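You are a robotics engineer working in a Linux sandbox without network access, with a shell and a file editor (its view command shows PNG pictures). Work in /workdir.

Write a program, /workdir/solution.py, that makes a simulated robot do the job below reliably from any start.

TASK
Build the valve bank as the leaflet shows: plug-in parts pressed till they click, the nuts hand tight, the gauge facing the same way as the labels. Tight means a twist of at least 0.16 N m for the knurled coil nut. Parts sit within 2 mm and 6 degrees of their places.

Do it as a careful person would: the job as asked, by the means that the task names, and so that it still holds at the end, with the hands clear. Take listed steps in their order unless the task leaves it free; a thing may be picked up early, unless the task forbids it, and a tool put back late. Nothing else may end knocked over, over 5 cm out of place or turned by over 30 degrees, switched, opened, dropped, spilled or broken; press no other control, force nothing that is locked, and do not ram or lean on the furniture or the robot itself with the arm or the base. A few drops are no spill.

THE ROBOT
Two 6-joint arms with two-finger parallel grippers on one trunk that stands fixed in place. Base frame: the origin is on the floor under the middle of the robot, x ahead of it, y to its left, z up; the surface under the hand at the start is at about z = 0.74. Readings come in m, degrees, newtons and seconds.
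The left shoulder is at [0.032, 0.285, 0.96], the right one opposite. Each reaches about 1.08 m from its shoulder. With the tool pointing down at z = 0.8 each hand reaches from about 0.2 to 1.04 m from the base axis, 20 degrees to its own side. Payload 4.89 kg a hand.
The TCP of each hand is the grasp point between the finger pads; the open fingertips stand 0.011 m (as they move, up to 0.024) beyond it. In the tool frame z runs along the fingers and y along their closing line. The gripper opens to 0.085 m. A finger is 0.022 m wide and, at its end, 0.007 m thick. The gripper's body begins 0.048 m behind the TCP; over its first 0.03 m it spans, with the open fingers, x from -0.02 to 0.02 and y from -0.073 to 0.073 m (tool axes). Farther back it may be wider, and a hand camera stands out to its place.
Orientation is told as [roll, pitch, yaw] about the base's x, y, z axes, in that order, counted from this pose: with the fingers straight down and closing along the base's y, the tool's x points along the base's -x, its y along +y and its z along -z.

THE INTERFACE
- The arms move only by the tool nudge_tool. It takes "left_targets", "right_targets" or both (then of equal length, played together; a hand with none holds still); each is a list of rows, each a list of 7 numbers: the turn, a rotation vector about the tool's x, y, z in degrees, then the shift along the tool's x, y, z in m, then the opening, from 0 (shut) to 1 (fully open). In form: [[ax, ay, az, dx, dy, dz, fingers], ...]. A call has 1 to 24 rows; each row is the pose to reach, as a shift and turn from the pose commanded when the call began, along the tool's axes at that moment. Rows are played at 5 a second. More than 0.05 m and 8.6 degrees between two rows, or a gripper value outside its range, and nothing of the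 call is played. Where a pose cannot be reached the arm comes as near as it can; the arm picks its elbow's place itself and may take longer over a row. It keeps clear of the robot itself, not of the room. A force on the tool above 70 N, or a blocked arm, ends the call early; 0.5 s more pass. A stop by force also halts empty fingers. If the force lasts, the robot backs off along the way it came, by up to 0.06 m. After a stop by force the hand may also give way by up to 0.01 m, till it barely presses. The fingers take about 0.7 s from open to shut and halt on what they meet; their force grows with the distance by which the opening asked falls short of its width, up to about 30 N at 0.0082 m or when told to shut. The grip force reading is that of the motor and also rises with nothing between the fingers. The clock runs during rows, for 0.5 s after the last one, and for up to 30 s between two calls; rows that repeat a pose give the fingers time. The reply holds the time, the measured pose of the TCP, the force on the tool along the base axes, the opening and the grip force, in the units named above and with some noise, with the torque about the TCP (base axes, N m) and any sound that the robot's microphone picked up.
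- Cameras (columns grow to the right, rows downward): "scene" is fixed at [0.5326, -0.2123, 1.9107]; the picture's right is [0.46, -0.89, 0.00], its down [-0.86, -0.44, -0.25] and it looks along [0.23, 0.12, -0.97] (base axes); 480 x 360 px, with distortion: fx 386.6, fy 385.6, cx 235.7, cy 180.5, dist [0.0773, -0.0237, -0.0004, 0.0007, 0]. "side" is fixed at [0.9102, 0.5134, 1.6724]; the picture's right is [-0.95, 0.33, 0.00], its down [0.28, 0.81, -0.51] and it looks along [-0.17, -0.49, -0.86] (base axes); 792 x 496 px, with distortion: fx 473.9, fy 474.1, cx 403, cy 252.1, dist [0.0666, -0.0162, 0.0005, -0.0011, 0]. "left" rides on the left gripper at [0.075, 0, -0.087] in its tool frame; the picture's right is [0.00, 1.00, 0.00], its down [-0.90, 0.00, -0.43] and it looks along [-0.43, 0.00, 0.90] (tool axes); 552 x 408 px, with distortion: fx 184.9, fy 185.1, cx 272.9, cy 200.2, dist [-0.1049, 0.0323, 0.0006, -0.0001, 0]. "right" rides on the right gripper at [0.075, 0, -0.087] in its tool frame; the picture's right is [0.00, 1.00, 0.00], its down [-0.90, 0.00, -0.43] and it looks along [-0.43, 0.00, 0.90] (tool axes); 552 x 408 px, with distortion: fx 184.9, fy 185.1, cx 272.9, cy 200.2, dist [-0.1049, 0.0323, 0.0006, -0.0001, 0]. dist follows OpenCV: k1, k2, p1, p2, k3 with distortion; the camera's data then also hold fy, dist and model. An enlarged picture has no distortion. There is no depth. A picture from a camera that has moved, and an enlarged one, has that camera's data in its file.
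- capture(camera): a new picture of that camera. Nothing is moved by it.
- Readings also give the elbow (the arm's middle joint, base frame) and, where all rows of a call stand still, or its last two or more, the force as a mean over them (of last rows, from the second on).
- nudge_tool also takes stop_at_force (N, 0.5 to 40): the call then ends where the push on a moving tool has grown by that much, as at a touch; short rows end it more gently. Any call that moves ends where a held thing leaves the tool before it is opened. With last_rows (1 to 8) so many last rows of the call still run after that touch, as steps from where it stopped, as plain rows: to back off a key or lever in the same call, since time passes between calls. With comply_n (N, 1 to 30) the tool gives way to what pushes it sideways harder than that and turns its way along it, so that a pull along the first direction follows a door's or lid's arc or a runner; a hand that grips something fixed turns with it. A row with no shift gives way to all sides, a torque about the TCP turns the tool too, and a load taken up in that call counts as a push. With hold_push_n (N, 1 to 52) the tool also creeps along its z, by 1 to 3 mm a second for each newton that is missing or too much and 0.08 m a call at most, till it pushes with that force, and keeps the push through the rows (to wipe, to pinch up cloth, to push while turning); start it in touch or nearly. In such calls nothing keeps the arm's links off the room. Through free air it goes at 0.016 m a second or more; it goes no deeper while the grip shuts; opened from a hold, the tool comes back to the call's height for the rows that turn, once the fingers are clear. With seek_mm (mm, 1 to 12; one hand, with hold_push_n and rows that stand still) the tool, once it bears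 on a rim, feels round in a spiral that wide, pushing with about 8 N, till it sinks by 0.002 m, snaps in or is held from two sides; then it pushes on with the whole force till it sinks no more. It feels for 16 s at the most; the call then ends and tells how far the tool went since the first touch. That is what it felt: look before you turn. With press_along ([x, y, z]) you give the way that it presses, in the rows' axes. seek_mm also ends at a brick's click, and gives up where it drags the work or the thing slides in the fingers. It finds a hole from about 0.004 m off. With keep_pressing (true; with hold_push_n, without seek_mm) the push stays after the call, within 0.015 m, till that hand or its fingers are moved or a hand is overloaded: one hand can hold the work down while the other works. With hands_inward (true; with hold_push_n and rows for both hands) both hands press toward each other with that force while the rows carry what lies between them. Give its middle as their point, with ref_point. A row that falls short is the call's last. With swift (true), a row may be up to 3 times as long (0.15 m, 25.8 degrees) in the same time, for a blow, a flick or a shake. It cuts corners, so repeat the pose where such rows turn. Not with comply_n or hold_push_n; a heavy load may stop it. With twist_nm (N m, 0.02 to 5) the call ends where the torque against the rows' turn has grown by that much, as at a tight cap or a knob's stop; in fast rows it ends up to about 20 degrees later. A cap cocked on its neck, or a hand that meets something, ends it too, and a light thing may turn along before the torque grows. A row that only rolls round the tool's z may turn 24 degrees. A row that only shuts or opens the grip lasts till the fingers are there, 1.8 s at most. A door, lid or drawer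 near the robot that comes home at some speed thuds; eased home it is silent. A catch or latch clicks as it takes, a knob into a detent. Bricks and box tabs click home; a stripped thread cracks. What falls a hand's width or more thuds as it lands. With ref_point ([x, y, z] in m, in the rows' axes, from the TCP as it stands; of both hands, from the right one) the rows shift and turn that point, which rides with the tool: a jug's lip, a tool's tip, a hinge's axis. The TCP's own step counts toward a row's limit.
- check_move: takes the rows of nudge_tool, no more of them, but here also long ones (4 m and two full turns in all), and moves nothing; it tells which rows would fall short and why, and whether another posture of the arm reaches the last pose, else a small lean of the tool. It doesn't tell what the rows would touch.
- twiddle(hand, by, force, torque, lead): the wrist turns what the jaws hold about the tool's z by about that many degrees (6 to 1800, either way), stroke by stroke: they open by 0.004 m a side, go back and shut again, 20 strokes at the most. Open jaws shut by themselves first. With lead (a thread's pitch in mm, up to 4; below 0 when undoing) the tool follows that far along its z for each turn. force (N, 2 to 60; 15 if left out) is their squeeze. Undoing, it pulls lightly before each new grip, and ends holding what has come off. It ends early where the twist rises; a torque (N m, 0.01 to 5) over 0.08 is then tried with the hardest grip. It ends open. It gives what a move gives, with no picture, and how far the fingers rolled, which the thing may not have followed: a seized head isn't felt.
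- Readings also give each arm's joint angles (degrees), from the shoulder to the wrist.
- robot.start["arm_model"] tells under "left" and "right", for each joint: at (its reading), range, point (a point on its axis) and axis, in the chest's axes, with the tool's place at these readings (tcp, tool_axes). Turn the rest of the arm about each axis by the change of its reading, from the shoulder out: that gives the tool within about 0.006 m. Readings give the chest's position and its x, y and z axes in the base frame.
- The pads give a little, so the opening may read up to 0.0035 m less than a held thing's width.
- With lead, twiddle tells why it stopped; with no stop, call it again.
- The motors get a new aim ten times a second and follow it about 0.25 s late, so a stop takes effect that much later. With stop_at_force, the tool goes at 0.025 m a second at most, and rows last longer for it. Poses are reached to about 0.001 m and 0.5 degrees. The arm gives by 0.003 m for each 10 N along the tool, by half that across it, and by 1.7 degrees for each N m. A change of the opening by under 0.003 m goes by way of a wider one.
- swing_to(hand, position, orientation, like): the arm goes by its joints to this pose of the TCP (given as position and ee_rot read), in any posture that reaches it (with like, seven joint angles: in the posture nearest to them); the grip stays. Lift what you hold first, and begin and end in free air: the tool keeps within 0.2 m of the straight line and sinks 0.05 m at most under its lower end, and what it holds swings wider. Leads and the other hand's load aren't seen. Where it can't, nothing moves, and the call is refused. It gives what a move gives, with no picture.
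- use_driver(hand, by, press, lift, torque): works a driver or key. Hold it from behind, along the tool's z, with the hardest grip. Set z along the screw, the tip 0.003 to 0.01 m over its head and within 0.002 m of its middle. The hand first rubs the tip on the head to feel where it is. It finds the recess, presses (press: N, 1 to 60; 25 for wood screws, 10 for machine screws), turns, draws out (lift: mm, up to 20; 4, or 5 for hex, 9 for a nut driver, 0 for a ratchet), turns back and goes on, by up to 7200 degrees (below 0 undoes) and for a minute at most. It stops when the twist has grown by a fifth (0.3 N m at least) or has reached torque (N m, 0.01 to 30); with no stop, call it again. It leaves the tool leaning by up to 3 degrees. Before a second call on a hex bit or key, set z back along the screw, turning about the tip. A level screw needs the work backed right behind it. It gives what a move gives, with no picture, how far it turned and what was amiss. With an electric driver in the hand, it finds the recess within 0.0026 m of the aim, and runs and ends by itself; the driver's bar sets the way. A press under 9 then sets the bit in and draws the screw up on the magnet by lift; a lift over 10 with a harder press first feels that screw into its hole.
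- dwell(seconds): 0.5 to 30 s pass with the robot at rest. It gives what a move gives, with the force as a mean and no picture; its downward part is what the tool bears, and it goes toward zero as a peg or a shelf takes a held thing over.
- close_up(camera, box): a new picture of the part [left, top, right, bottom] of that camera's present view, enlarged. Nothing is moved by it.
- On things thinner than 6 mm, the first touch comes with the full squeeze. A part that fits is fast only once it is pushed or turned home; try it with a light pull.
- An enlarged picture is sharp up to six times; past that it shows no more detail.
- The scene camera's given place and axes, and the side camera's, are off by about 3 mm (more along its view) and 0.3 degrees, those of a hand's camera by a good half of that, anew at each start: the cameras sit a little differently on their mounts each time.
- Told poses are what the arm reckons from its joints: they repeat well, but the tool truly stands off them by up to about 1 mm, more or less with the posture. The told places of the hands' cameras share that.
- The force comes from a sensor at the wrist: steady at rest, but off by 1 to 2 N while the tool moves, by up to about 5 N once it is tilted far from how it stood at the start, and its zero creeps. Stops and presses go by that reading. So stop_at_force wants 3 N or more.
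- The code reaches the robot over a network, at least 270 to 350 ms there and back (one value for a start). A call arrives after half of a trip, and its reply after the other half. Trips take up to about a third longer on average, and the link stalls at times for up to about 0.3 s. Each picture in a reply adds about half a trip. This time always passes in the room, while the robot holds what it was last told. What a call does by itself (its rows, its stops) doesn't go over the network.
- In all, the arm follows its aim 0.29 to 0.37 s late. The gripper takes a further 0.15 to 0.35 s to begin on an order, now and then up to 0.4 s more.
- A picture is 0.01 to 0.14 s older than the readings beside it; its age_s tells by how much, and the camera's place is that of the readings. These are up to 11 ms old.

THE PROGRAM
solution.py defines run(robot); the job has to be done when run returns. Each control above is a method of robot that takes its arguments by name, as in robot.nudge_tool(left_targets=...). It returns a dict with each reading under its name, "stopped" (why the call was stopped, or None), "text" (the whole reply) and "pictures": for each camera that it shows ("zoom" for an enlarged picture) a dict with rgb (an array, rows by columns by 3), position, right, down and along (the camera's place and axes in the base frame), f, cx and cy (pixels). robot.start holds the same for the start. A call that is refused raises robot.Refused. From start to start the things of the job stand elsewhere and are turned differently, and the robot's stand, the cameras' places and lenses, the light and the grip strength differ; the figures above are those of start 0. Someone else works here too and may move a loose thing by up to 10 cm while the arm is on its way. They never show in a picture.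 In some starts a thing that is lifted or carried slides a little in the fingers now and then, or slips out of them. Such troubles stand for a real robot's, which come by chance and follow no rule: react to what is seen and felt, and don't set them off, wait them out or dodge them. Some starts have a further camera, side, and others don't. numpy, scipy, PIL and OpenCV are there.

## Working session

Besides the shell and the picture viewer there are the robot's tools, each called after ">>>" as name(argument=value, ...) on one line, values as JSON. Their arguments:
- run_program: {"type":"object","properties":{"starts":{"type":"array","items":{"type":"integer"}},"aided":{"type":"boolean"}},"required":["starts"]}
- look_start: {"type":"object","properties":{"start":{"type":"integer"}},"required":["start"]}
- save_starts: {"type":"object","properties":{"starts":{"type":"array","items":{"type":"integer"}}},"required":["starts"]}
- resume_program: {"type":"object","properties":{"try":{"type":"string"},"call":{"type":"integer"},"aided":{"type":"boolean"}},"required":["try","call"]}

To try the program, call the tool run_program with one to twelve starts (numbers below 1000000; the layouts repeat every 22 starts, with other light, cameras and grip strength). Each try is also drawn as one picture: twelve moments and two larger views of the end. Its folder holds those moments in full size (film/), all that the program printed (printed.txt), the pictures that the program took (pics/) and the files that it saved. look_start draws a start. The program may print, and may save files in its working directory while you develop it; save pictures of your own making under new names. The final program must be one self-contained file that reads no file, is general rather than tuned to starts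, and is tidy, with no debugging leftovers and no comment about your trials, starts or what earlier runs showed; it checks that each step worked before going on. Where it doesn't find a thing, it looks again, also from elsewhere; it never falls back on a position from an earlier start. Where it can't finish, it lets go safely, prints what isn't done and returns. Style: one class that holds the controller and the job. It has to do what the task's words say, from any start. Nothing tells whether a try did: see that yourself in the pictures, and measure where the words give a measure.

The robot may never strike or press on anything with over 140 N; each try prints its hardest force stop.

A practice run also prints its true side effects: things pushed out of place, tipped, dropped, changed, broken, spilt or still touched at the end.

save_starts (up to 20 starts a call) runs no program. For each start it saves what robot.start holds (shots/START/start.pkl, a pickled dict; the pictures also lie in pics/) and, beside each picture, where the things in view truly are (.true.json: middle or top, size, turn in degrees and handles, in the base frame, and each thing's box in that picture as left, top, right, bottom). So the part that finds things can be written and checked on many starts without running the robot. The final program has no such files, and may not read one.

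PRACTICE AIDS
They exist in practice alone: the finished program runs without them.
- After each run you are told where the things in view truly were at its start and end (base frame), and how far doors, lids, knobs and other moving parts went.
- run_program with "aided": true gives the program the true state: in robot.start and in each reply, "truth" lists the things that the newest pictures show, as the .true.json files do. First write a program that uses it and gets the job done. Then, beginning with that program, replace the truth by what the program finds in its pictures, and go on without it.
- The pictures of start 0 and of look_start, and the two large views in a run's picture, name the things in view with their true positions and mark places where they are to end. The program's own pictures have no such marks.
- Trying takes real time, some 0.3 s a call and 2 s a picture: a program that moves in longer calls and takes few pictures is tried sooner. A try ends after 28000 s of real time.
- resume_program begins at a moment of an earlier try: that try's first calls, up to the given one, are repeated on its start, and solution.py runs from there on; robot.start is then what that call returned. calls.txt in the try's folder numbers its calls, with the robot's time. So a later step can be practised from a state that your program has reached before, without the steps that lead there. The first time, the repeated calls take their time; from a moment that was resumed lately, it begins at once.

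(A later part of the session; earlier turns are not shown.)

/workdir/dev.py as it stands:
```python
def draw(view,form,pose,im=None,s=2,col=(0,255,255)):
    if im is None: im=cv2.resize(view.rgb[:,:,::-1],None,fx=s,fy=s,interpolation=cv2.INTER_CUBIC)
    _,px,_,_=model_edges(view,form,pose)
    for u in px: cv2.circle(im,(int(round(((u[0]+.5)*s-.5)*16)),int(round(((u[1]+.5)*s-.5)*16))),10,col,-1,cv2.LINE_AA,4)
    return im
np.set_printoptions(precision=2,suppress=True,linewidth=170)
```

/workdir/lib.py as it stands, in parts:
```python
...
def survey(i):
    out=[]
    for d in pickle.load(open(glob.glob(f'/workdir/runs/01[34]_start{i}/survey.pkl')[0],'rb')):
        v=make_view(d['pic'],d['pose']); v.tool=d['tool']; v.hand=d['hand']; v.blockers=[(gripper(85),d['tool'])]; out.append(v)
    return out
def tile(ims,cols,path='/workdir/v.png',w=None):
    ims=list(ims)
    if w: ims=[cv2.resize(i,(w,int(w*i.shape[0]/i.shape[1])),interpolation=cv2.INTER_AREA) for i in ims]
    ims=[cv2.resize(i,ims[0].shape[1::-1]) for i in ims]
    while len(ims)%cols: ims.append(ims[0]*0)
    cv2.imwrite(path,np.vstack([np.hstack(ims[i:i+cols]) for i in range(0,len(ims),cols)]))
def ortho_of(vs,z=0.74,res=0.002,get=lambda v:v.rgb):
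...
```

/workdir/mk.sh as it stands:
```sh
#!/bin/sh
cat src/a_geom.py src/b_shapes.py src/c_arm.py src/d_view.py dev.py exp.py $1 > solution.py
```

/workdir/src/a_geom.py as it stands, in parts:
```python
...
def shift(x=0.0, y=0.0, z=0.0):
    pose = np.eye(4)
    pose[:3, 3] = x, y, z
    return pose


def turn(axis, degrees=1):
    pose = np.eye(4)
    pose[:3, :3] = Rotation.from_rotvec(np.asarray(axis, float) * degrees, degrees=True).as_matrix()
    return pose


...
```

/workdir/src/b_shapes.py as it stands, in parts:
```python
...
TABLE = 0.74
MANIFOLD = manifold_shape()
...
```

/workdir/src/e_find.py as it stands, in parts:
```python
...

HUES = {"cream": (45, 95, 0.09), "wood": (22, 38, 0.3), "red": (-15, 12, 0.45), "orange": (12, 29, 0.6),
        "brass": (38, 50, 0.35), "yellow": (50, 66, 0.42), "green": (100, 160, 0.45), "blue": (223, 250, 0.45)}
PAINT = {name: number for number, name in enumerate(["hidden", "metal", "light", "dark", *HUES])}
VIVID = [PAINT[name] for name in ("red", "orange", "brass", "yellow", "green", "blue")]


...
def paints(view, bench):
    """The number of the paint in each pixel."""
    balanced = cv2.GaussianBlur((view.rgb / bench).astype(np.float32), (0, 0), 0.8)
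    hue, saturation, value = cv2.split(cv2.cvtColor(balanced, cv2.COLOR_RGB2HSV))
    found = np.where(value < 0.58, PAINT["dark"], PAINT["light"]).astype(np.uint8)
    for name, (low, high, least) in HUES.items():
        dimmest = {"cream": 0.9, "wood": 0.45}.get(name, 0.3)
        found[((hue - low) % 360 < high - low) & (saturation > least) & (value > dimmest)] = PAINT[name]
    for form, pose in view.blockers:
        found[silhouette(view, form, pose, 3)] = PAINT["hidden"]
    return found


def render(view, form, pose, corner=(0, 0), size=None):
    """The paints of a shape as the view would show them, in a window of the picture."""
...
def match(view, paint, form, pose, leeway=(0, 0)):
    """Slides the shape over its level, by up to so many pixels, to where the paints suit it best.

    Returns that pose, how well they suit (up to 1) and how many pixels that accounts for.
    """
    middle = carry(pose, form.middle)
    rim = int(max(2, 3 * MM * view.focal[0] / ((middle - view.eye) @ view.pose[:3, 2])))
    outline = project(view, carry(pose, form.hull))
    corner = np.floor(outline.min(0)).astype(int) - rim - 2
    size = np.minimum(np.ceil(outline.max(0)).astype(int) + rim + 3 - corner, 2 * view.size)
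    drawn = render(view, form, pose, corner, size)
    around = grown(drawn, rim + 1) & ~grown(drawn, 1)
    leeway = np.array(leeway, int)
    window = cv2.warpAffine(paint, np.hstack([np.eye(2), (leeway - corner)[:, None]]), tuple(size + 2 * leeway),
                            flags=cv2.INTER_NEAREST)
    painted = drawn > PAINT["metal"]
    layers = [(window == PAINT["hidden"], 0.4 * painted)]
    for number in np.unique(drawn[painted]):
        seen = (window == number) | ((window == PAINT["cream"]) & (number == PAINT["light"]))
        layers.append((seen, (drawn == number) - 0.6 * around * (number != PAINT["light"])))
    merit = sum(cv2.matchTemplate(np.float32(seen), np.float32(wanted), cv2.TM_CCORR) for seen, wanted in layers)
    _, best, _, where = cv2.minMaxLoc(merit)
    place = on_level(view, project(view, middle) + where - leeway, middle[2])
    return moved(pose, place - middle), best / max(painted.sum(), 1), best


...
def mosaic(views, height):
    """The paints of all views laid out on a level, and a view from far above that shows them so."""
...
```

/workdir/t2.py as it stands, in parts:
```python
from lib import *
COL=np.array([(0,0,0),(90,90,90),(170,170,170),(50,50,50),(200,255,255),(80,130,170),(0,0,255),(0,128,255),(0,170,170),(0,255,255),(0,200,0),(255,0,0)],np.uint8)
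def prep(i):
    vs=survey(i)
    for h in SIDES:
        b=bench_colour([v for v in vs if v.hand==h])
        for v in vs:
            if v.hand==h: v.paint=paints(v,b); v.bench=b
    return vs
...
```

```bash
cd /workdir && cat exp.py e6.py
```

```text
import pickle,time,os
class E:
    def __init__(s,robot):
        s.robot=robot; s.r=robot.start; s.n=0
        s.open={h:min(1,s.r[h+'_finger_gap']/FULL_GAP) if s.r[h+'_gripper_force']<3 else 0 for h in SIDES}
        s.bias={h:np.zeros(3) for h in SIDES}; s.corr={h:np.eye(4) for h in SIDES}; s.h='right'
    def tool(s,h=None):
        h=h or s.h
        T=shift(*s.r[h+'_position']); T[:3,:3]=Rotation.from_euler('xyz',s.r[h+'_ee_rot'],degrees=True).as_matrix(); return T@DOWN
    def log(s,tag,r):
        h=s.h; s.r=r
        extra=[l for l in r['text'].split('\n') if not l.startswith(('left','right','time','chest'))]
        print(tag,'t',r['time'],'p',np.array(r[h+'_position'])*1000,r[h+'_ee_rot'],'F',r[h+'_wrist_force'],'T',r[h+'_ft_torque'],'gap',r[h+'_finger_gap'],r[h+'_gripper_force'],' | '.join(extra)[:230].replace('the force on the tool changed by as much as was asked; the commanded pose now lies on the row\'s line, as far along as the tool got','FORCE'),{k:v for k,v in r.items() if not k.startswith(('left','right','time','chest','text','stopped','pictures','truth'))} or '')
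        return r
    def move(s,*goals,gap=None,step=0.045,deg=8,hold=0,tag='move',**kw):
        h=s.h
        if gap is not None: s.open[h]=float(np.clip(gap/FULL_GAP,0,1))
        a=s.tool(); poses=[]; start=a
        for b in goals or [a]:
            n=int(max(length((b-a)[:3,3])/step,length(rotation_between(a,b))/deg))+1
            poses+=[blend(a,b,k/n) for k in range(1,n+1)]; a=b
        poses+=[poses[-1]]*hold
        while poses:
            ch,poses=poses[:24],poses[24:]
            rel=[inverse(start)@p for p in ch]
            rows=[[float(v) for v in(*rotation_between(np.eye(4),p),*p[:3,3],s.open[h])] for p in rel]
            s.log(tag,s.robot.nudge_tool(**{h+'_targets':rows},**kw)); start=ch[-1]
            if s.r['stopped']: break
        return s.r
    def by(s,x=0,y=0,z=0,**kw): return s.move(moved(s.tool(),(x,y,z)),**kw)
    def grip(s,gap): return s.move(gap=gap,tag='grip')
    def travel(s,T,z=0.93):
        a=s.tool(); up=moved(a,(0,0,max(0,z-a[2,3]))); ov=moved(T,(0,0,max(0,z-T[2,3])))
        def pull(p):
            for k in range(60):
                if reachable(s.h,p): break
                p=moved(p,-0.005*posture(s.h,p).ahead)
            return p
        ra,rb=posture(s.h,up).roll,posture(s.h,ov).roll
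        mids=[pull(with_roll(s.h,frame(Y,up[:3,2]*(1-k)+ov[:3,2]*k,up[:3,3]*(1-k)+ov[:3,3]*k),ra*(1-k)+rb*k)) for k in (0,.25,.5,.75,1)]
        s.move(*mids,T,tag='travel')
    def settle(s,T,tol=0.0005):
        for k in range(3):
            if length((s.tool()-T)[:3,3])<tol: break
            s.move(T,tag='settle')
    def look(s,P,radius):
        h=s.h; q=carry(inverse(s.tool()@CAMERA),np.array(P)); u=q[:2]/q[2]; r2=u@u; uv=u*(1-0.105*r2+0.032*r2*r2)*185+[273,200]
        hh=np.clip(radius/length(q)*185*(1+r2),34,200); half=np.array([hh*552/408,hh]); uv=np.clip(uv,half,[552,408]-half)
        p=s.robot.close_up(camera=h,box=[int(v) for v in(*(uv-half),*(uv+half))])['pictures']['zoom']
        T=moved(camera_pose(p)@inverse(CAMERA),-s.bias[h])
        pass
        v=make_view(p,T@CAMERA@s.corr[h]); v.tool=T; v.blockers=[(gripper(round(s.r[h+'_finger_gap']*1000)),T)]
        return v
    def calibrate(s):
        h=s.h; s.log('dwell',s.robot.dwell(seconds=0.5)); v=s.look(carry(s.tool(),np.zeros(3)),0.05); s.bias[h]=(v.tool-s.tool())[:3,3]
        v.pose=CAMERA; v.eye=CAMERA[:3,3]; v.blockers=[]
        S=shape(*pad_solids(FULL_GAP),spacing=0.5); T,q=fit([v],S,np.eye(4),[2,2,2,.15,.15,.15],reaches=(14,10,6,4,3,2,2)); s.save('fingers',v,S,T)
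        s.corr[h]=inverse(CAMERA)@inverse(T)@CAMERA; print('calib',q,s.corr[h][:3,3]*1000,s.bias[h]*1000)
    def save(s,name,v,S,T):
        s.n+=1; cv2.imwrite(f'o{s.n:03d}_{name.replace(" ","")}.png',draw(v,S,T))
    def find(s,kind,T,spread=(4,4,0.3,0,0,4),axes=np.eye(4),reaches=(20,14,10,6,4,3,2,2),rad=None):
        S=SHAPES.get(kind,MANIFOLD); v=s.look(carry(T,S.middle),rad or S.radius*1.2+0.01)
        T2,q=fit([v],S,T,spread,axes,reaches); s.save(kind,v,S,T2)
        print('  find',kind,'%.2f'%q,T2[:3,3]*1000,'moved',(T2-T)[:3,3]*1000,rotation_between(T,T2)); s.v=v
        return T2
    def pick(s,kind,P,G,width,margin=0.016,squeeze=0):
        """G: tool pose in the part's frame"""
        s.open[s.h]=(width+margin)/FULL_GAP
        s.travel(moved(P@G,(0,0,0.06)))
        P=s.find(kind,P); s.move(moved(P@G,(0,0,0.02))); s.move(P@G,stop_at_force=8); s.settle(P@G,0.0008)
        P=s.find(kind,P,reaches=(6,4,3,2))
        s.grip(squeeze); H=inverse(s.tool())@P; s.by(z=0.04)
        return s.inhand(kind,H)
    def inhand(s,kind,H):
        T=s.find(kind,s.tool()@H,spread=(1,0.5,1,0.3,1,0.3),axes=s.tool(),reaches=(14,10,6,4,3,2,2))
        H2=inverse(s.v.tool)@T; print('  inhand',H2[:3,3]*1000,'change',(H2-H)[:3,3]*1000,rotation_between(H,H2)); return H2
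def grasp(centre,closing,approach,width,reach,aside=0):
    return frame(closing,approach,np.array(centre)*MM)@shift(aside*MM,0,reach*MM-tip_reach(width*MM))
def resume(robot,st):
    e=E(robot); e.bias['right']=np.array(st['bias']); e.corr['right']=np.array(st['corr']); return e,np.array(st['M'])
ST={'M': [[0.9999999537984481, -0.0003039787838729221, 0.0, 0.8502756278304717], [0.0003039787838729207, 0.9999999537984481, 0.0, -0.17046833416479545], [0.0, 0.0, 0.9999999999999996, 0.7681564382269854], [0.0, 0.0, 0.0, 1.0]], 'bias': [-0.00043988030367236863, -0.0012089065329892457, 0.0001658157783143155], 'corr': [[0.9999994806997556, 0.0009096395164485805, 0.0004595173222351839, -0.00036397365417295763], [-0.0009100584167749609, 0.9999991698198486, 0.0009122243650251859, 0.001426693708717515], [-0.0004586871454227294, -0.0009126420789133704, 0.9999994783451331, -0.0016702254398744815], [0.0, 0.0, 0.0, 1.0]]}
def vantage(hand,point,distance,yaw=0):
    for tilt in range(0,45,5):
        T=turn(Z,yaw)@turn(Y,-tilt)@DOWN
        sight=(T@turn(Y,-9))[:3,2]
        T=moved(T,point-distance*sight-(T@CAMERA)[:3,3])
        if reachable(hand,T,20): return T
def run(robot):
    e=E(robot); out=[]
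    e.log=lambda tag,r: setattr(e,'r',r) or r
    e.h='right'; e.move(moved(DOWN,(0.45,-0.6,1.05)))
    for h,pts in(('left',[(0.72,0.08),(0.97,0.08),(0.97,0.34),(0.72,0.34)]),('right',[(0.72,-0.44),(0.72,-0.18),(0.97,-0.18),(0.97,-0.44),(0.97,-0.66),(0.72,-0.66)])):
        e.h=h
        for k,(x,y) in enumerate(pts):
            P=np.array([x,y,0.74]); e.move(vantage(h,P,0.33))
            if k==0: e.calibrate()
            v=e.look(P,0.165)
            out.append(dict(hand=h,pose=v.pose,tool=v.tool,pic=dict(rgb=v.rgb,f=v.focal[0],fy=v.focal[1],cx=v.centre[0],cy=v.centre[1])))
        e.move(moved(DOWN,(0.45,0.58*SIDES[h],1.05)))
    e.grip(0); print('grip',e.r['right_gripper_force'])
    pickle.dump(out,open('survey.pkl','wb'))
```

```bash
cd /workdir && cat util.py e3.py e4.py e5.py pr.sh om.py mont.py; ls shots/0 shots/0/pics; python3 -c "
import json
d=json.load(open('shots/0/pics/000_scene.true.json'))
print(json.dumps(d)[:1500])"
```

```text
import pickle, json, glob, numpy as np, cv2
def load_start(i): return pickle.load(open(f'/workdir/shots/{i}/start.pkl','rb'))
def truth(i):
    T={}
    for f in glob.glob(f'/workdir/shots/{i}/pics/*.true.json'):
        for t in json.load(open(f))['things']:
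            T[(t['name'],tuple(t['centre']))]=t
    return list(T.values())
def load_pic(path):
    path=path.replace('.png','').replace('.json','')
    d=json.load(open(path+'.json'))
    d['rgb']=cv2.imread(path+'.png')[:,:,::-1].copy()
    for k in('position','right','down','along'): d[k]=np.array(d[k])
    return d
def project(pic,P):
    q=(P-pic['position'])@np.array([pic['right'],pic['down'],pic['along']]).T
    x,y=q[...,0]/q[...,2],q[...,1]/q[...,2]
    if 'dist' in pic:
        k1,k2,p1,p2,k3=pic['dist']; r=x*x+y*y; s=1+r*(k1+r*(k2+r*k3))
        x,y=x*s+2*p1*x*y+p2*(r+2*x*x), y*s+p1*(r+2*y*y)+2*p2*x*y
    return np.stack([pic['f']*x+pic['cx'],pic.get('fy',pic['f'])*y+pic['cy']],-1)
def ortho(pic,x0,x1,y0,y1,z,res):
    xs=np.arange(x1,x0,-res); ys=np.arange(y1,y0,-res)
    X,Y=np.meshgrid(xs,ys,indexing='ij')
    uv=project(pic,np.stack([X,Y,np.full_like(X,z)],-1)).astype(np.float32)
    return cv2.remap(pic['rgb'],uv[...,0],uv[...,1],cv2.INTER_CUBIC)
def press(e,n=14,lim=40):
    for k in range(n):
        e.by(z=-0.0015,hold=2)
        if e.r['right_wrist_force'][2]>lim or e.r.get('heard'): break
    e.by(z=0.0003*max(0,e.r['right_wrist_force'][2]-2),hold=2)
def run(robot):
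    e,M=resume(robot,ST)
    e.open['right']=0.5
    seat=M@shift(0,0.087,0.059)
    G=seat@grasp((0,0,6),Y,-Z,25.5,4.5)
    e.travel(G,0.88); e.settle(G,0.0008); e.log('dwell',robot.dwell(seconds=0.6)); e.grip(0); e.log('dwell',robot.dwell(seconds=0.6))
    for k in range(8): e.move(e.tool()@turn(Z,1.5),hold=2,tag='tighten')
    for k in range(12): e.move(e.tool()@turn(Z,-1.5),hold=2,tag='loosen')
    e.move(e.tool()@turn(Z,40),twist_nm=0.18,deg=2,tag='twist'); e.log('dwell',robot.dwell(seconds=0.6))
    e.grip(0.04); e.by(z=0.05)
    H=e.pick('blanking block',shift(0.717,-0.396,0.74)@turn(Z,-57),grasp((0,0,9),Y,-Z,30,5),0.03)
    seat=M@shift(0,-0.087,0.003)
    e.travel(moved(seat,(0,0,0.02))@inverse(H),0.88); e.inhand('blanking block',H)
    e.settle(moved(seat,(0,0,0.013))@inverse(H),0.0008); print('seat tool z',(seat@inverse(H))[:3,3]*1000)
    e.move(moved(seat,(0,0,-0.002))@inverse(H),stop_at_force=4)
    press(e); e.inhand('blanking block',H)
    e.grip(0.042); e.by(z=0.06); e.find('blanking block',seat,spread=(2,2,4,0,0,3))
    for kind,P,port,w,z,reach in(('silencer',shift(0.657,-0.428,0.74),(-22,-148),14.9,26,7),('coupling',shift(0.648,-0.191,0.74),(-24,146),14.3,27,6)):
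        e.open['right']=1
        e.travel(moved(DOWN,P[:3,3]+(0,0,0.09)),0.88); P=e.find(kind,P,spread=(8,8,0.3,0,0,0),reaches=(40,30,20,14,10,6,4,3,2,2),rad=0.05)
        H=e.pick(kind,P,grasp((0,0,z),Y,-Z,w,reach),w/1000,margin=0.024)
        seat=M@shift(port[0]*MM,port[1]*MM,-0.011)
        e.travel(moved(seat,(0,0,0.02))@inverse(H),0.88); e.inhand(kind,H)
        e.settle(moved(seat,(0,0,0.015))@inverse(H),0.0008); print('seat tool z',(seat@inverse(H))[:3,3]*1000)
        e.move(moved(seat,(0,0,-0.002))@inverse(H),stop_at_force=4)
        e.move(e.tool()@turn(Z,10),deg=2,hold=2,tag='turn'); e.move(e.tool()@turn(Z,-10),deg=2,hold=2,tag='turn')
        press(e); e.inhand(kind,H)
        e.move(e.tool()@turn(Z,6),deg=2,hold=2,tag='turn'); e.move(e.tool()@turn(Z,-6),deg=2,hold=2,tag='turn')
        e.grip(0.03); e.by(z=0.05); e.find(kind,seat,spread=(0.5,0.5,4,0,0,0))
        if kind=='coupling':
            e.grip(0); top=carry(seat,np.array([0,0,0.0357]))
            T=moved(DOWN,top+(0,0,tip_reach(0)+0.008)); e.move(T); print('top tool z',top[2]+tip_reach(0))
            e.move(moved(T,(0,0,-0.012)),stop_at_force=4); e.move(hold=6,hold_push_n=30,tag='push'); e.by(z=0.05)
def play(e,steps,tag,**kw):
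    h=e.h; start=e.tool()
    rows=[[float(v) for v in(*rotation_between(np.eye(4),inverse(start)@p),*(inverse(start)@p)[:3,3],g/FULL_GAP)] for p,g in steps]
    e.open[h]=steps[-1][1]/FULL_GAP
    return e.log(tag,e.robot.nudge_tool(**{h+'_targets':rows},**kw))
def nut(e):
    r=e.robot.close_up(camera='right',box=[230,120,316,220])
    for t in r.get('truth',[]):
        if 'nut' in t['name'] and abs(t['centre'][1]+0.083)<0.01: print('   TRUE',t['centre'],t['yaw'],t['tilt'],t['foot_top_z'])
def run(robot):
    e,M=resume(robot,ST)
    seat=M@shift(0,0.087,0.059); c=seat[:3,3]
    nut(e); T=e.tool(); z=T[2,3]-tip_reach(0.0255)+0.0045-0.006; print('nut above seat',z-seat[2,3])
    play(e,[(turned(T,-Z*8*k,c),0) for k in range(1,13)],'first',hold_push_n=3,twist_nm=0.08); nut(e)
    a=np.radians(12); mid=-10
    def G(ang,z): return moved(seat,(0,0,z-seat[2,3]))@turn(Z,mid+ang)@grasp((0,0,6),Y,(np.sin(a),0,-np.cos(a)),25.5,3.5)
    def level(): return (e.tool()@inverse(grasp((0,0,6),Y,(np.sin(a),0,-np.cos(a)),25.5,3.5)))[2,3]
    e.grip(0.036); nut(e); e.move(G(48,z)); e.grip(0)
    for n in range(30):
        down=e.tool()[:3,:3].T@-Z
        z=level()
        play(e,[(G(48-8*k,z),0) for k in range(1,13)],'turn',hold_push_n=3,press_along=[float(v) for v in down],twist_nm=0.08); nut(e)
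        z=level(); print('   level',(z-seat[2,3])*1000)
        if e.r['stopped']: break
        play(e,[(e.tool(),0.034)]+[(G(-48+8*k,z),0.034) for k in range(1,13)]+[(G(48,z),0.034),(G(48,z),0)],'back')
    e.grip(0.034); e.move(G(48,z)); e.log('dwell',robot.dwell(seconds=1)); e.grip(0); nut(e)
    for tw in(0.12,0.15,0.18,0.21,0.24,0.27,0.3):
        e.log('dwell',robot.dwell(seconds=1))
        play(e,[(G(48-2*k,z),0) for k in range(1,25)],'tight %.2f'%tw,twist_nm=tw); nut(e)
        e.grip(0.034); e.move(G(48,z)); e.grip(0)
    e.grip(0.036); e.by(z=0.05)
def play(e,steps,tag,**kw):
    h=e.h; start=e.tool()
    rows=[[float(v) for v in(*rotation_between(np.eye(4),inverse(start)@p),*(inverse(start)@p)[:3,3],g/FULL_GAP)] for p,g in steps]
    e.open[h]=steps[-1][1]/FULL_GAP
    return e.log(tag,e.robot.nudge_tool(**{h+'_targets':rows},**kw))
def nut(e):
    r=e.robot.close_up(camera='right',box=[230,120,316,220])
    for t in r.get('truth',[]):
        if ('nut' in t['name'] or 'coil' in t['name']) and abs(t['centre'][1]+0.083)<0.01: print('   TRUE',t['name'],t['centre'],t['yaw'],t['tilt'],t['foot_top_z'])
def run(robot):
    e,M=resume(robot,ST)
    seat=M@shift(0,0.087,0.059); c=seat[:3,3]
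    def G(ang): return seat@turn(Z,ang)@grasp((0,0,6),Y,-Z,25.5,3.5)
    nut(e); e.open['right']=0.4
    for tw in(0.12,0.15,0.18,0.21,0.24,0.28,0.33):
        e.move(G(30),gap=0.034); e.grip(0); e.log('dwell',robot.dwell(seconds=1))
        play(e,[(G(30-2*k),0) for k in range(1,25)],'tight %.2f'%tw,twist_nm=tw); nut(e)
        e.grip(0.034)
    e.move(G(30),gap=0.034); e.grip(0); e.log('dwell',robot.dwell(seconds=1))
    for k in range(5):
        play(e,[(e.tool()@turn(Z,2*k),0) for k in range(1,5)]+[(e.tool()@turn(Z,8),0)]*4,'more'); e.log('dwell',robot.dwell(seconds=1))
    nut(e); e.grip(0.034)
    for tq in(0.22,0.3,0.5):
        e.log('twiddle %.2f'%tq,robot.twiddle(hand='right',by=120,lead=1.5,torque=tq,force=30)); nut(e)
    e.open['right']=0.45; e.by(z=0.05)
#!/bin/sh
sed -e 's/right joints allow[^|]*\]//; s/left joints allow[^|]*\]//; s/{"right.*//; s/{"left.*//' /workdir/runs/$1*/printed.txt | cut -c1-${2:-170}
import sys,glob
from mont import mont
fs=sorted(glob.glob(f'/workdir/runs/{sys.argv[1]}*/o[0-9]*.png'))
fs=[f for f in fs if int(sys.argv[2])<=int(f.split('/')[-1][1:4])<=int(sys.argv[3])]
c=int(sys.argv[4]); mont(fs,'/workdir/v.png',c,min(1920//c,800))
import cv2,glob,numpy as np,sys
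def mont(fs,out,cols=3,w=640):
    ims=[]
    for f in fs:
        im=cv2.imread(f); im=cv2.resize(im,(w,int(w*408/552)),interpolation=cv2.INTER_CUBIC)
        cv2.putText(im,f.split('/')[-1][:-4],(5,20),0,0.6,(0,255,255),2); ims.append(im)
    while len(ims)%cols: ims.append(ims[0]*0)
    cv2.imwrite(out,np.vstack([np.hstack(ims[i:i+cols]) for i in range(0,len(ims),cols)]))
if __name__=='__main__':
    d=sys.argv[1]; a=int(sys.argv[2]); b=int(sys.argv[3])
    fs=sorted(glob.glob(f'/workdir/runs/{d}*/pics/*.png'))
    fs=[f for f in fs if a<=int(f.split('/')[-1].split('_')[0])<=b]
    cols=int(sys.argv[4]) if len(sys.argv)>4 else 3
    mont(fs,sys.argv[5] if len(sys.argv)>5 else '/workdir/v.png',cols,1920//cols)
shots/0:
pics
start.pkl

shots/0/pics:
000_left.json
000_left.png
000_left.true.json
000_right.json
000_right.png
000_right.true.json
000_scene.json
000_scene.png
000_scene.true.json
000_side.json
000_side.png
000_side.true.json
{"time_s": 0.0, "things": [{"name": "valve gasket", "centre": [0.719, -0.131, 0.758], "size": [0.032, 0.054, 0.003], "yaw": -95.0, "tilt": 0, "foot_top_z": [0.757, 0.76], "box": [233, 200, 251, 220]}, {"name": "valve gasket", "centre": [0.714, -0.186, 0.758], "size": [0.032, 0.054, 0.003], "yaw": -95.0, "tilt": 0, "foot_top_z": [0.757, 0.76], "box": [249, 210, 267, 230]}, {"name": "valve gasket", "centre": [0.709, -0.242, 0.758], "size": [0.032, 0.054, 0.003], "yaw": -95.0, "tilt": 0, "foot_top_z": [0.757, 0.76], "box": [265, 221, 283, 241]}, {"name": "valve gasket", "centre": [0.704, -0.298, 0.758], "size": [0.032, 0.054, 0.003], "yaw": -95.0, "tilt": 0, "foot_top_z": [0.757, 0.76], "box": [281, 232, 295, 251]}, {"name": "solenoid coil", "centre": [0.782, 0.269, 0.755], "size": [0.032, 0.032, 0.03], "yaw": 180.0, "tilt": 0, "foot_top_z":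 [0.74, 0.77], "box": [132, 130, 144, 142]}, {"name": "solenoid coil", "centre": [0.841, 0.357, 0.755], "size": [0.032, 0.032, 0.03], "yaw": -130.0, "tilt": 0, "foot_top_z": [0.74, 0.77], "box": [118, 102, 130, 115]}, {"name": "solenoid coil", "centre": [0.696, 0.315, 0.755], "size": [0.032, 0.032, 0.03], "yaw": -6.0, "tilt": 0, "foot_top_z": [0.74, 0.77]}, {"name": "plug-in valve", "centre": [1.053, 0.109, 0.773], "size": [0.03, 0.072, 0.067], "yaw": 73.0, "tilt": 0, "foot_top_z": [0.74, 0.807], "box": [214, 78, 232, 98]}, {"name": "plug-in valve", "centre": [0.762, 0.157, 0.773], "size": [0.03, 0.072, 0.067], "yaw": -112.0, "tilt": 0, "foot
```

View /workdir/start0/pics/000_side.png

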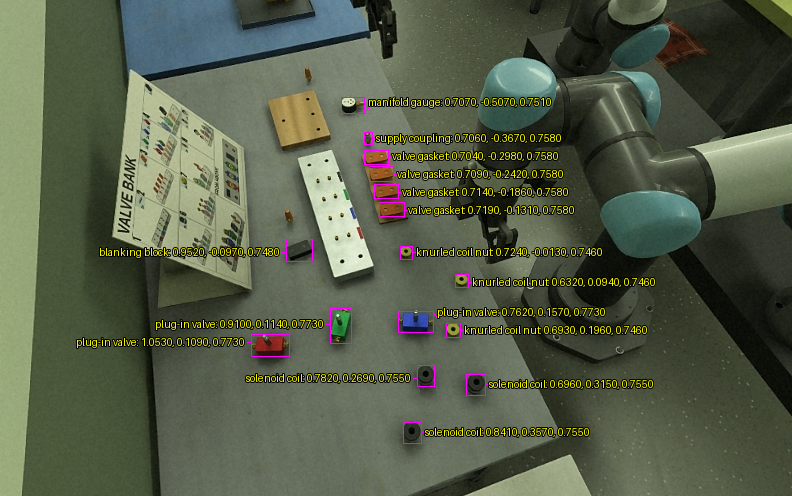

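```bash
cd /workdir && cat > t3.py <<'E'
from lib import *
ids=[int(a) for a in sys.argv[1:]]
tile([ortho_of(survey(i),res=0.0016)[:,:,::-1] for i in ids],2)
E
python3 t3.py 0 3 4 9 12 21
```

```text
(no output)
```

View /workdir/v.png

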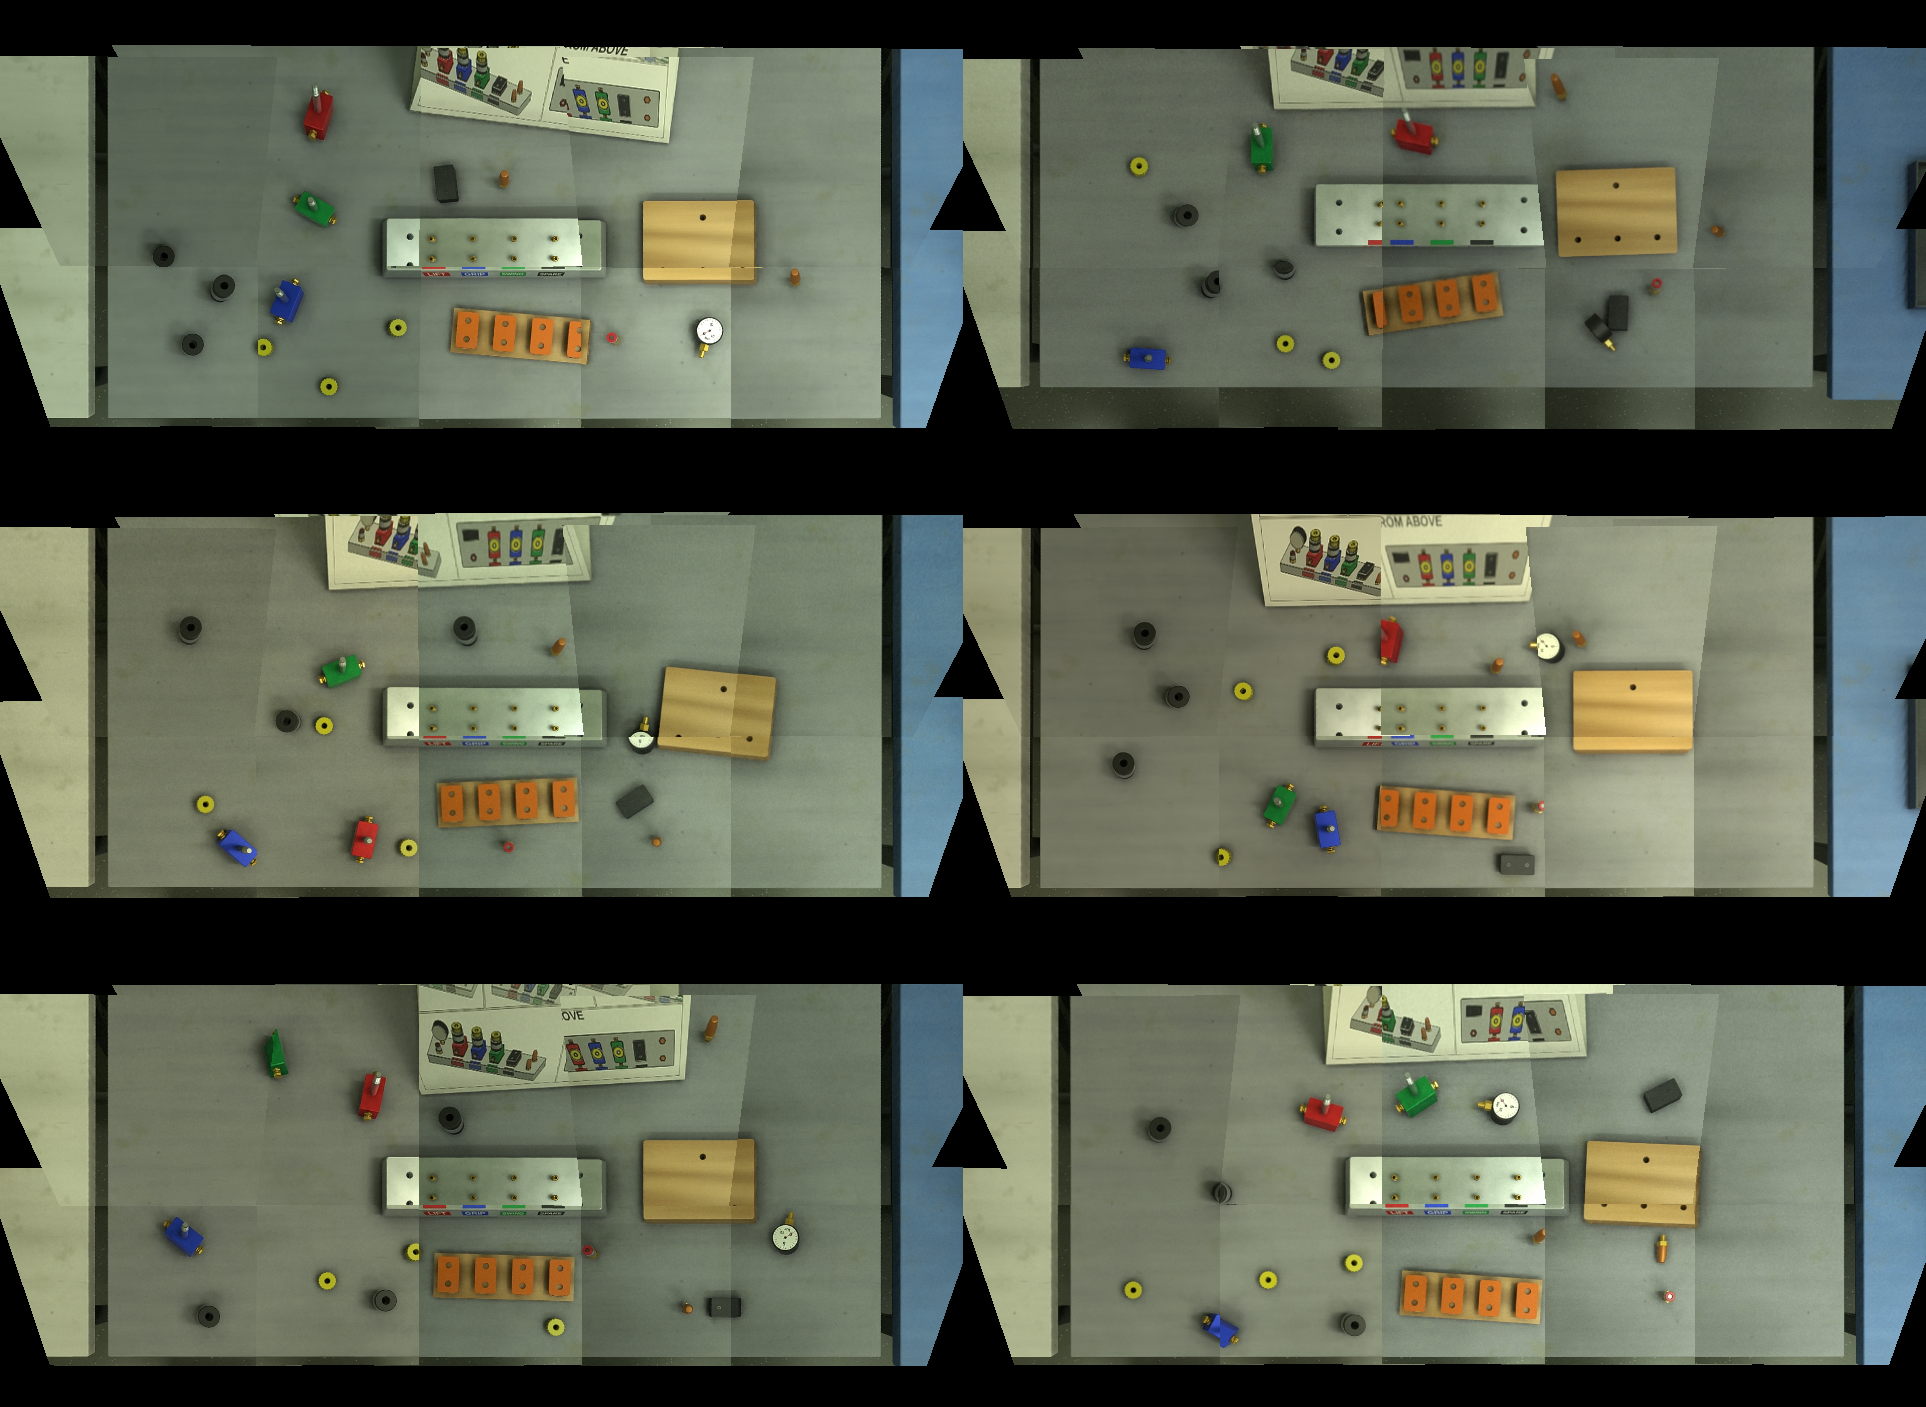

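```bash
cd /workdir && python3 - <<'E'
import re
s=open('src/e_find.py').read()
s=s.replace('''HUES = {"cream": (45, 95, 0.09), "wood": (22, 38, 0.3), "red": (-15, 12, 0.45), "orange": (12, 29, 0.6),
        "brass": (38, 50, 0.35), "yellow": (50, 66, 0.42), "green": (100, 160, 0.45), "blue": (223, 250, 0.45)}
PAINT = {name: number for number, name in enumerate(["hidden", "metal", "light", "dark", *HUES])}
VIVID = [PAINT[name] for name in ("red", "orange", "brass", "yellow", "green", "blue")]
''','''HUES = {"wood": (22, 38, 0.3), "red": (-15, 12, 0.45), "orange": (12, 29, 0.6), "brass": (38, 50, 0.35),
        "yellow": (50, 66, 0.42), "green": (100, 160, 0.45), "blue": (223, 250, 0.45)}
PAINT = {name: number for number, name in enumerate(["hidden", "metal", "bench", "white", "dark", *HUES])}
''')
s=s.replace('''    found = np.where(value < 0.58, PAINT["dark"], PAINT["light"]).astype(np.uint8)
    for name, (low, high, least) in HUES.items():
        dimmest = {"cream": 0.9, "wood": 0.45}.get(name, 0.3)
''','''    found = np.select([value < 0.58, saturation > 0.3, value > 1.33, value > 0.68],
                      [PAINT[name] for name in ("dark", "metal", "white", "bench")], PAINT["metal"]).astype(np.uint8)
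    for name, (low, high, least) in HUES.items():
        dimmest = 0.45 if name == "wood" else 0.3
''')
s=s.replace('''                            flags=cv2.INTER_NEAREST)
    painted''','''                            flags=cv2.INTER_NEAREST, borderValue=PAINT["metal"])
    painted''')
s=s.replace('''    for number in np.unique(drawn[painted]):
        seen = (window == number) | ((window == PAINT["cream"]) & (number == PAINT["light"]))
        layers.append((seen, (drawn == number) - 0.6 * around * (number != PAINT["light"])))
''','''    layers += [(window == number, (drawn == number) - 0.6 * around) for number in np.unique(drawn[painted])]
''')
s=s.replace('PAINT["light"]','PAINT["bench"]').replace('PAINT["cream"]','PAINT["white"]')
open('src/e_find.py','w').write(s)
s=open('src/b_shapes.py').read()
s=s.replace('"cream"','"white"').replace('"light"','"white"')
open('src/b_shapes.py','w').write(s)
s=open('t2.py').read()
s=s.replace('(170,170,170),(50,50,50),(200,255,255)','(150,150,150),(255,255,255),(40,40,40)')
open('t2.py','w').write(s)
E
python3 t2.py
```

```text
   0.21 0.08   0.94 0.61   1.00 1.00Traceback (most recent call last):
  File "/workdir/t2.py", line 16, in <module>
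    B=find_bench(vs); L=find_leaflet(vs,B,M)
                        ~~~~~~~~~~~~^^^^^^^^
  File "/workdir/src/e_find.py", line 129, in find_leaflet
    sheet = (paint == PAINT["white"]) & grown(on_bench, -6) & ~silhouette(plan, MANIFOLD, manifold, 14)
                                                               ~~~~~~~~~~^^^^^^^^^^^^^^^^^^^^^^^^^^^^^^
  File "/workdir/src/e_find.py", line 46, in silhouette
    return grown(render(view, form, pose), margin)
                 ~~~~~~^^^^^^^^^^^^^^^^^^
  File "/workdir/src/e_find.py", line 32, in render
    solids = [carry(pose, corners) for corners in form.corners]
              ~~~~~^^^^^^^^^^^^^^^
  File "/workdir/src/a_geom.py", line 48, in carry
    return points @ pose[:3, :3].T + pose[:3, 3]
                    ~~~~^^^^^^^^
TypeError: 'NoneType' object is not subscriptable
```

View /workdir/v.png

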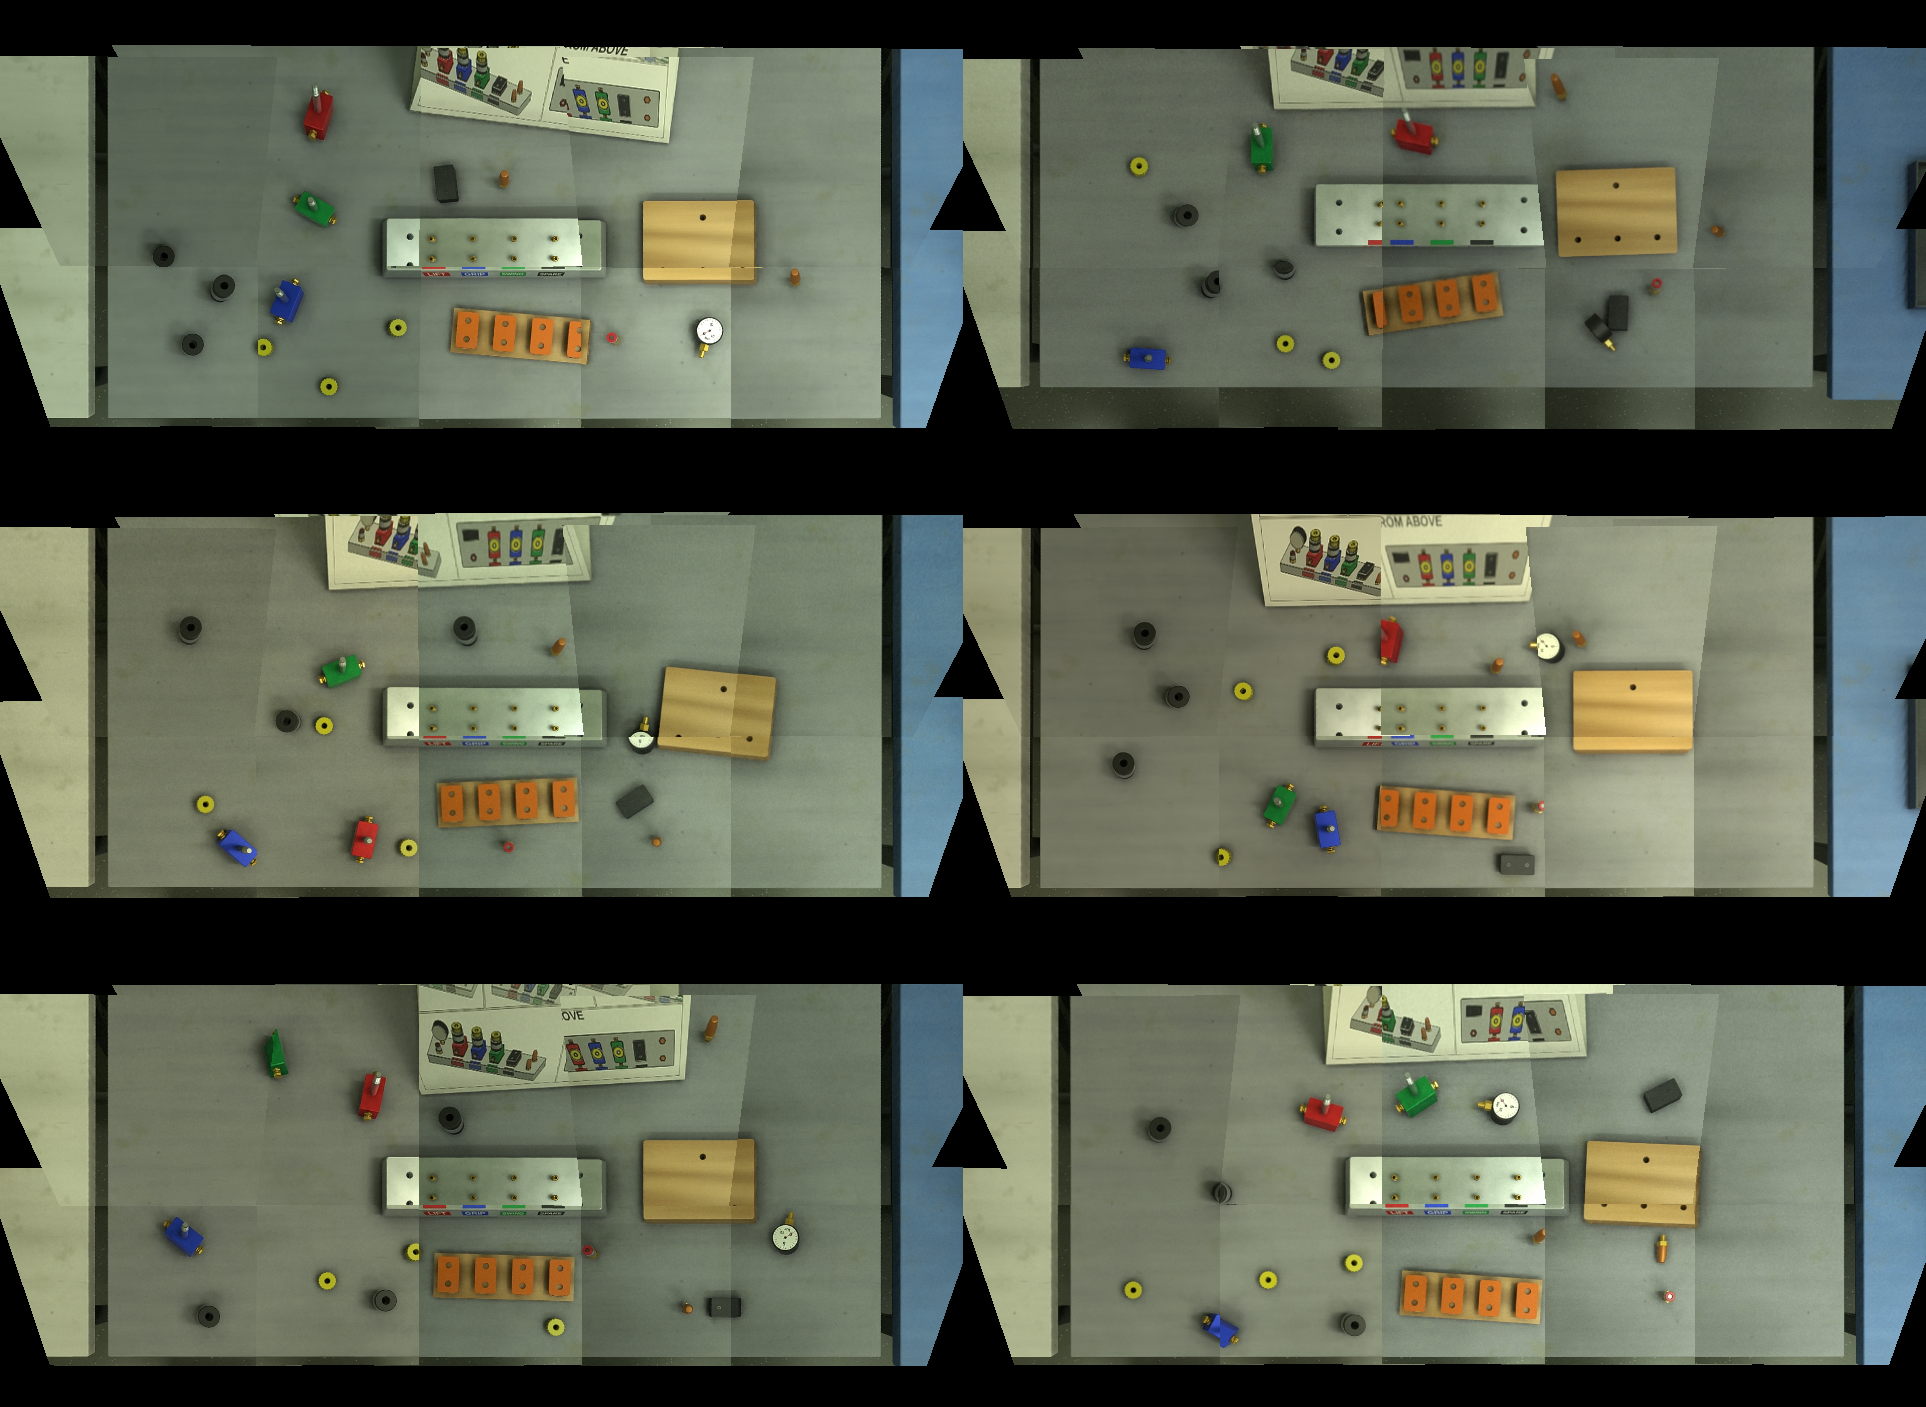

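```bash
cd /workdir && cat > t3.py <<'E'
from t2 import *
ims=[]
for i in (0,3):
    vs=prep(i); plan,p=mosaic(vs,TABLE+0.028)
    im=COL[p][90:230,220:420]; ims.append(cv2.resize(im,None,fx=4,fy=4,interpolation=0))
d=render(plan,MANIFOLD,shift(0.85,-0.17,0.768)); ims.append(cv2.resize(COL[d][90:230,220:420],None,fx=4,fy=4,interpolation=0))
ims.append(cv2.resize(COL[vs[5].paint],(800,560),interpolation=0))
tile(ims,2,w=640)
E
python3 t3.py
```

```text
(no output)
```

View /workdir/v.png

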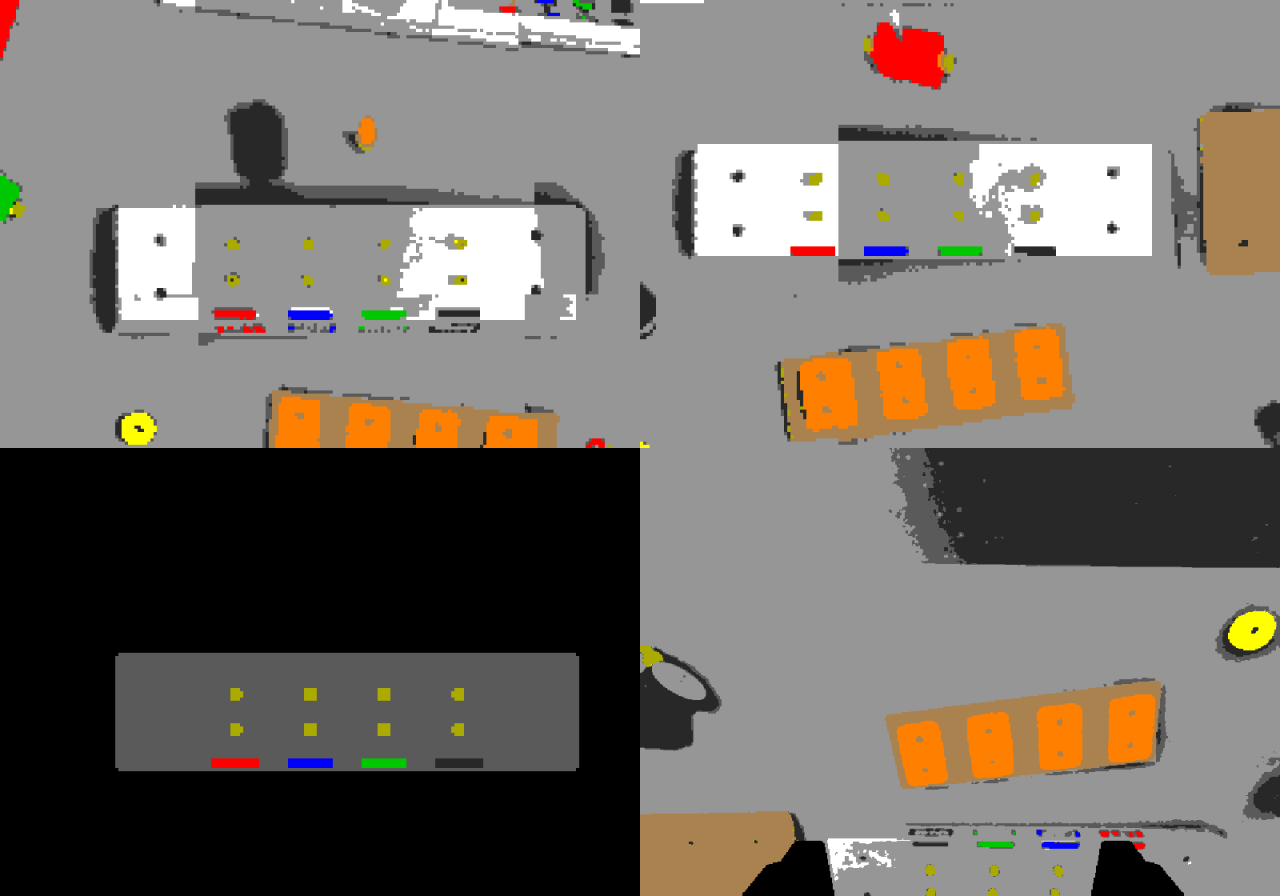

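```bash
cd /workdir && cat > t3.py <<'E'
from t2 import *
vs=prep(0); plan,p=mosaic(vs,TABLE+0.028); p[p==0]=1
for yaw in (-3,0,3):
    T,s,b=match(plan,p,MANIFOLD,shift(*plan.eye[:2],0.768)@turn(Z,yaw),plan.size/2); print(T[:3,3],s,b)
d=render(plan,MANIFOLD,shift(*plan.eye[:2],0.768)); print(np.unique(d,return_counts=True),PAINT)
d=render(plan,MANIFOLD,shift(*plan.eye[:2],0.768),np.array([240,130]),np.array([160,60])); print(np.unique(d,return_counts=True))
print([ (c,np.round(k.mean(0)*1000,1)) for c,k in zip(MANIFOLD.colours,MANIFOLD.corners)][:7])
E
python3 t3.py
```

```text
[0.63 0.37 0.77] 0.13846151363214798 46.799991607666016
[ 0.85 -0.17  0.77] 0.18911558916779603 55.59998321533203
[ 0.62 -0.48  0.77] 0.15280235763144703 51.79999923706055
(array([ 0,  1,  4,  6,  8, 10, 11], dtype=uint8), array([199439,   5067,     45,     45,    120,     42,     42])) {'hidden': 0, 'metal': 1, 'bench': 2, 'white': 3, 'dark': 4, 'wood': 5, 'red': 6, 'orange': 7, 'brass': 8, 'yellow': 9, 'green': 10, 'blue': 11}
(array([ 0,  1,  4,  6,  8, 10, 11], dtype=uint8), array([4239, 5067,   45,   45,  120,   42,   42]))
[('metal', array([ -0.,   0., -13.])), ('red', array([-40.,  87.,   0.])), ('blue', array([-40.,  29.,   0.])), ('green', array([-40., -29.,   0.])), ('dark', array([-40., -87.,   0.])), ('red', array([-45. ,  87. , -13.1])), ('blue', array([-45. ,  29. , -13.1]))]
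```

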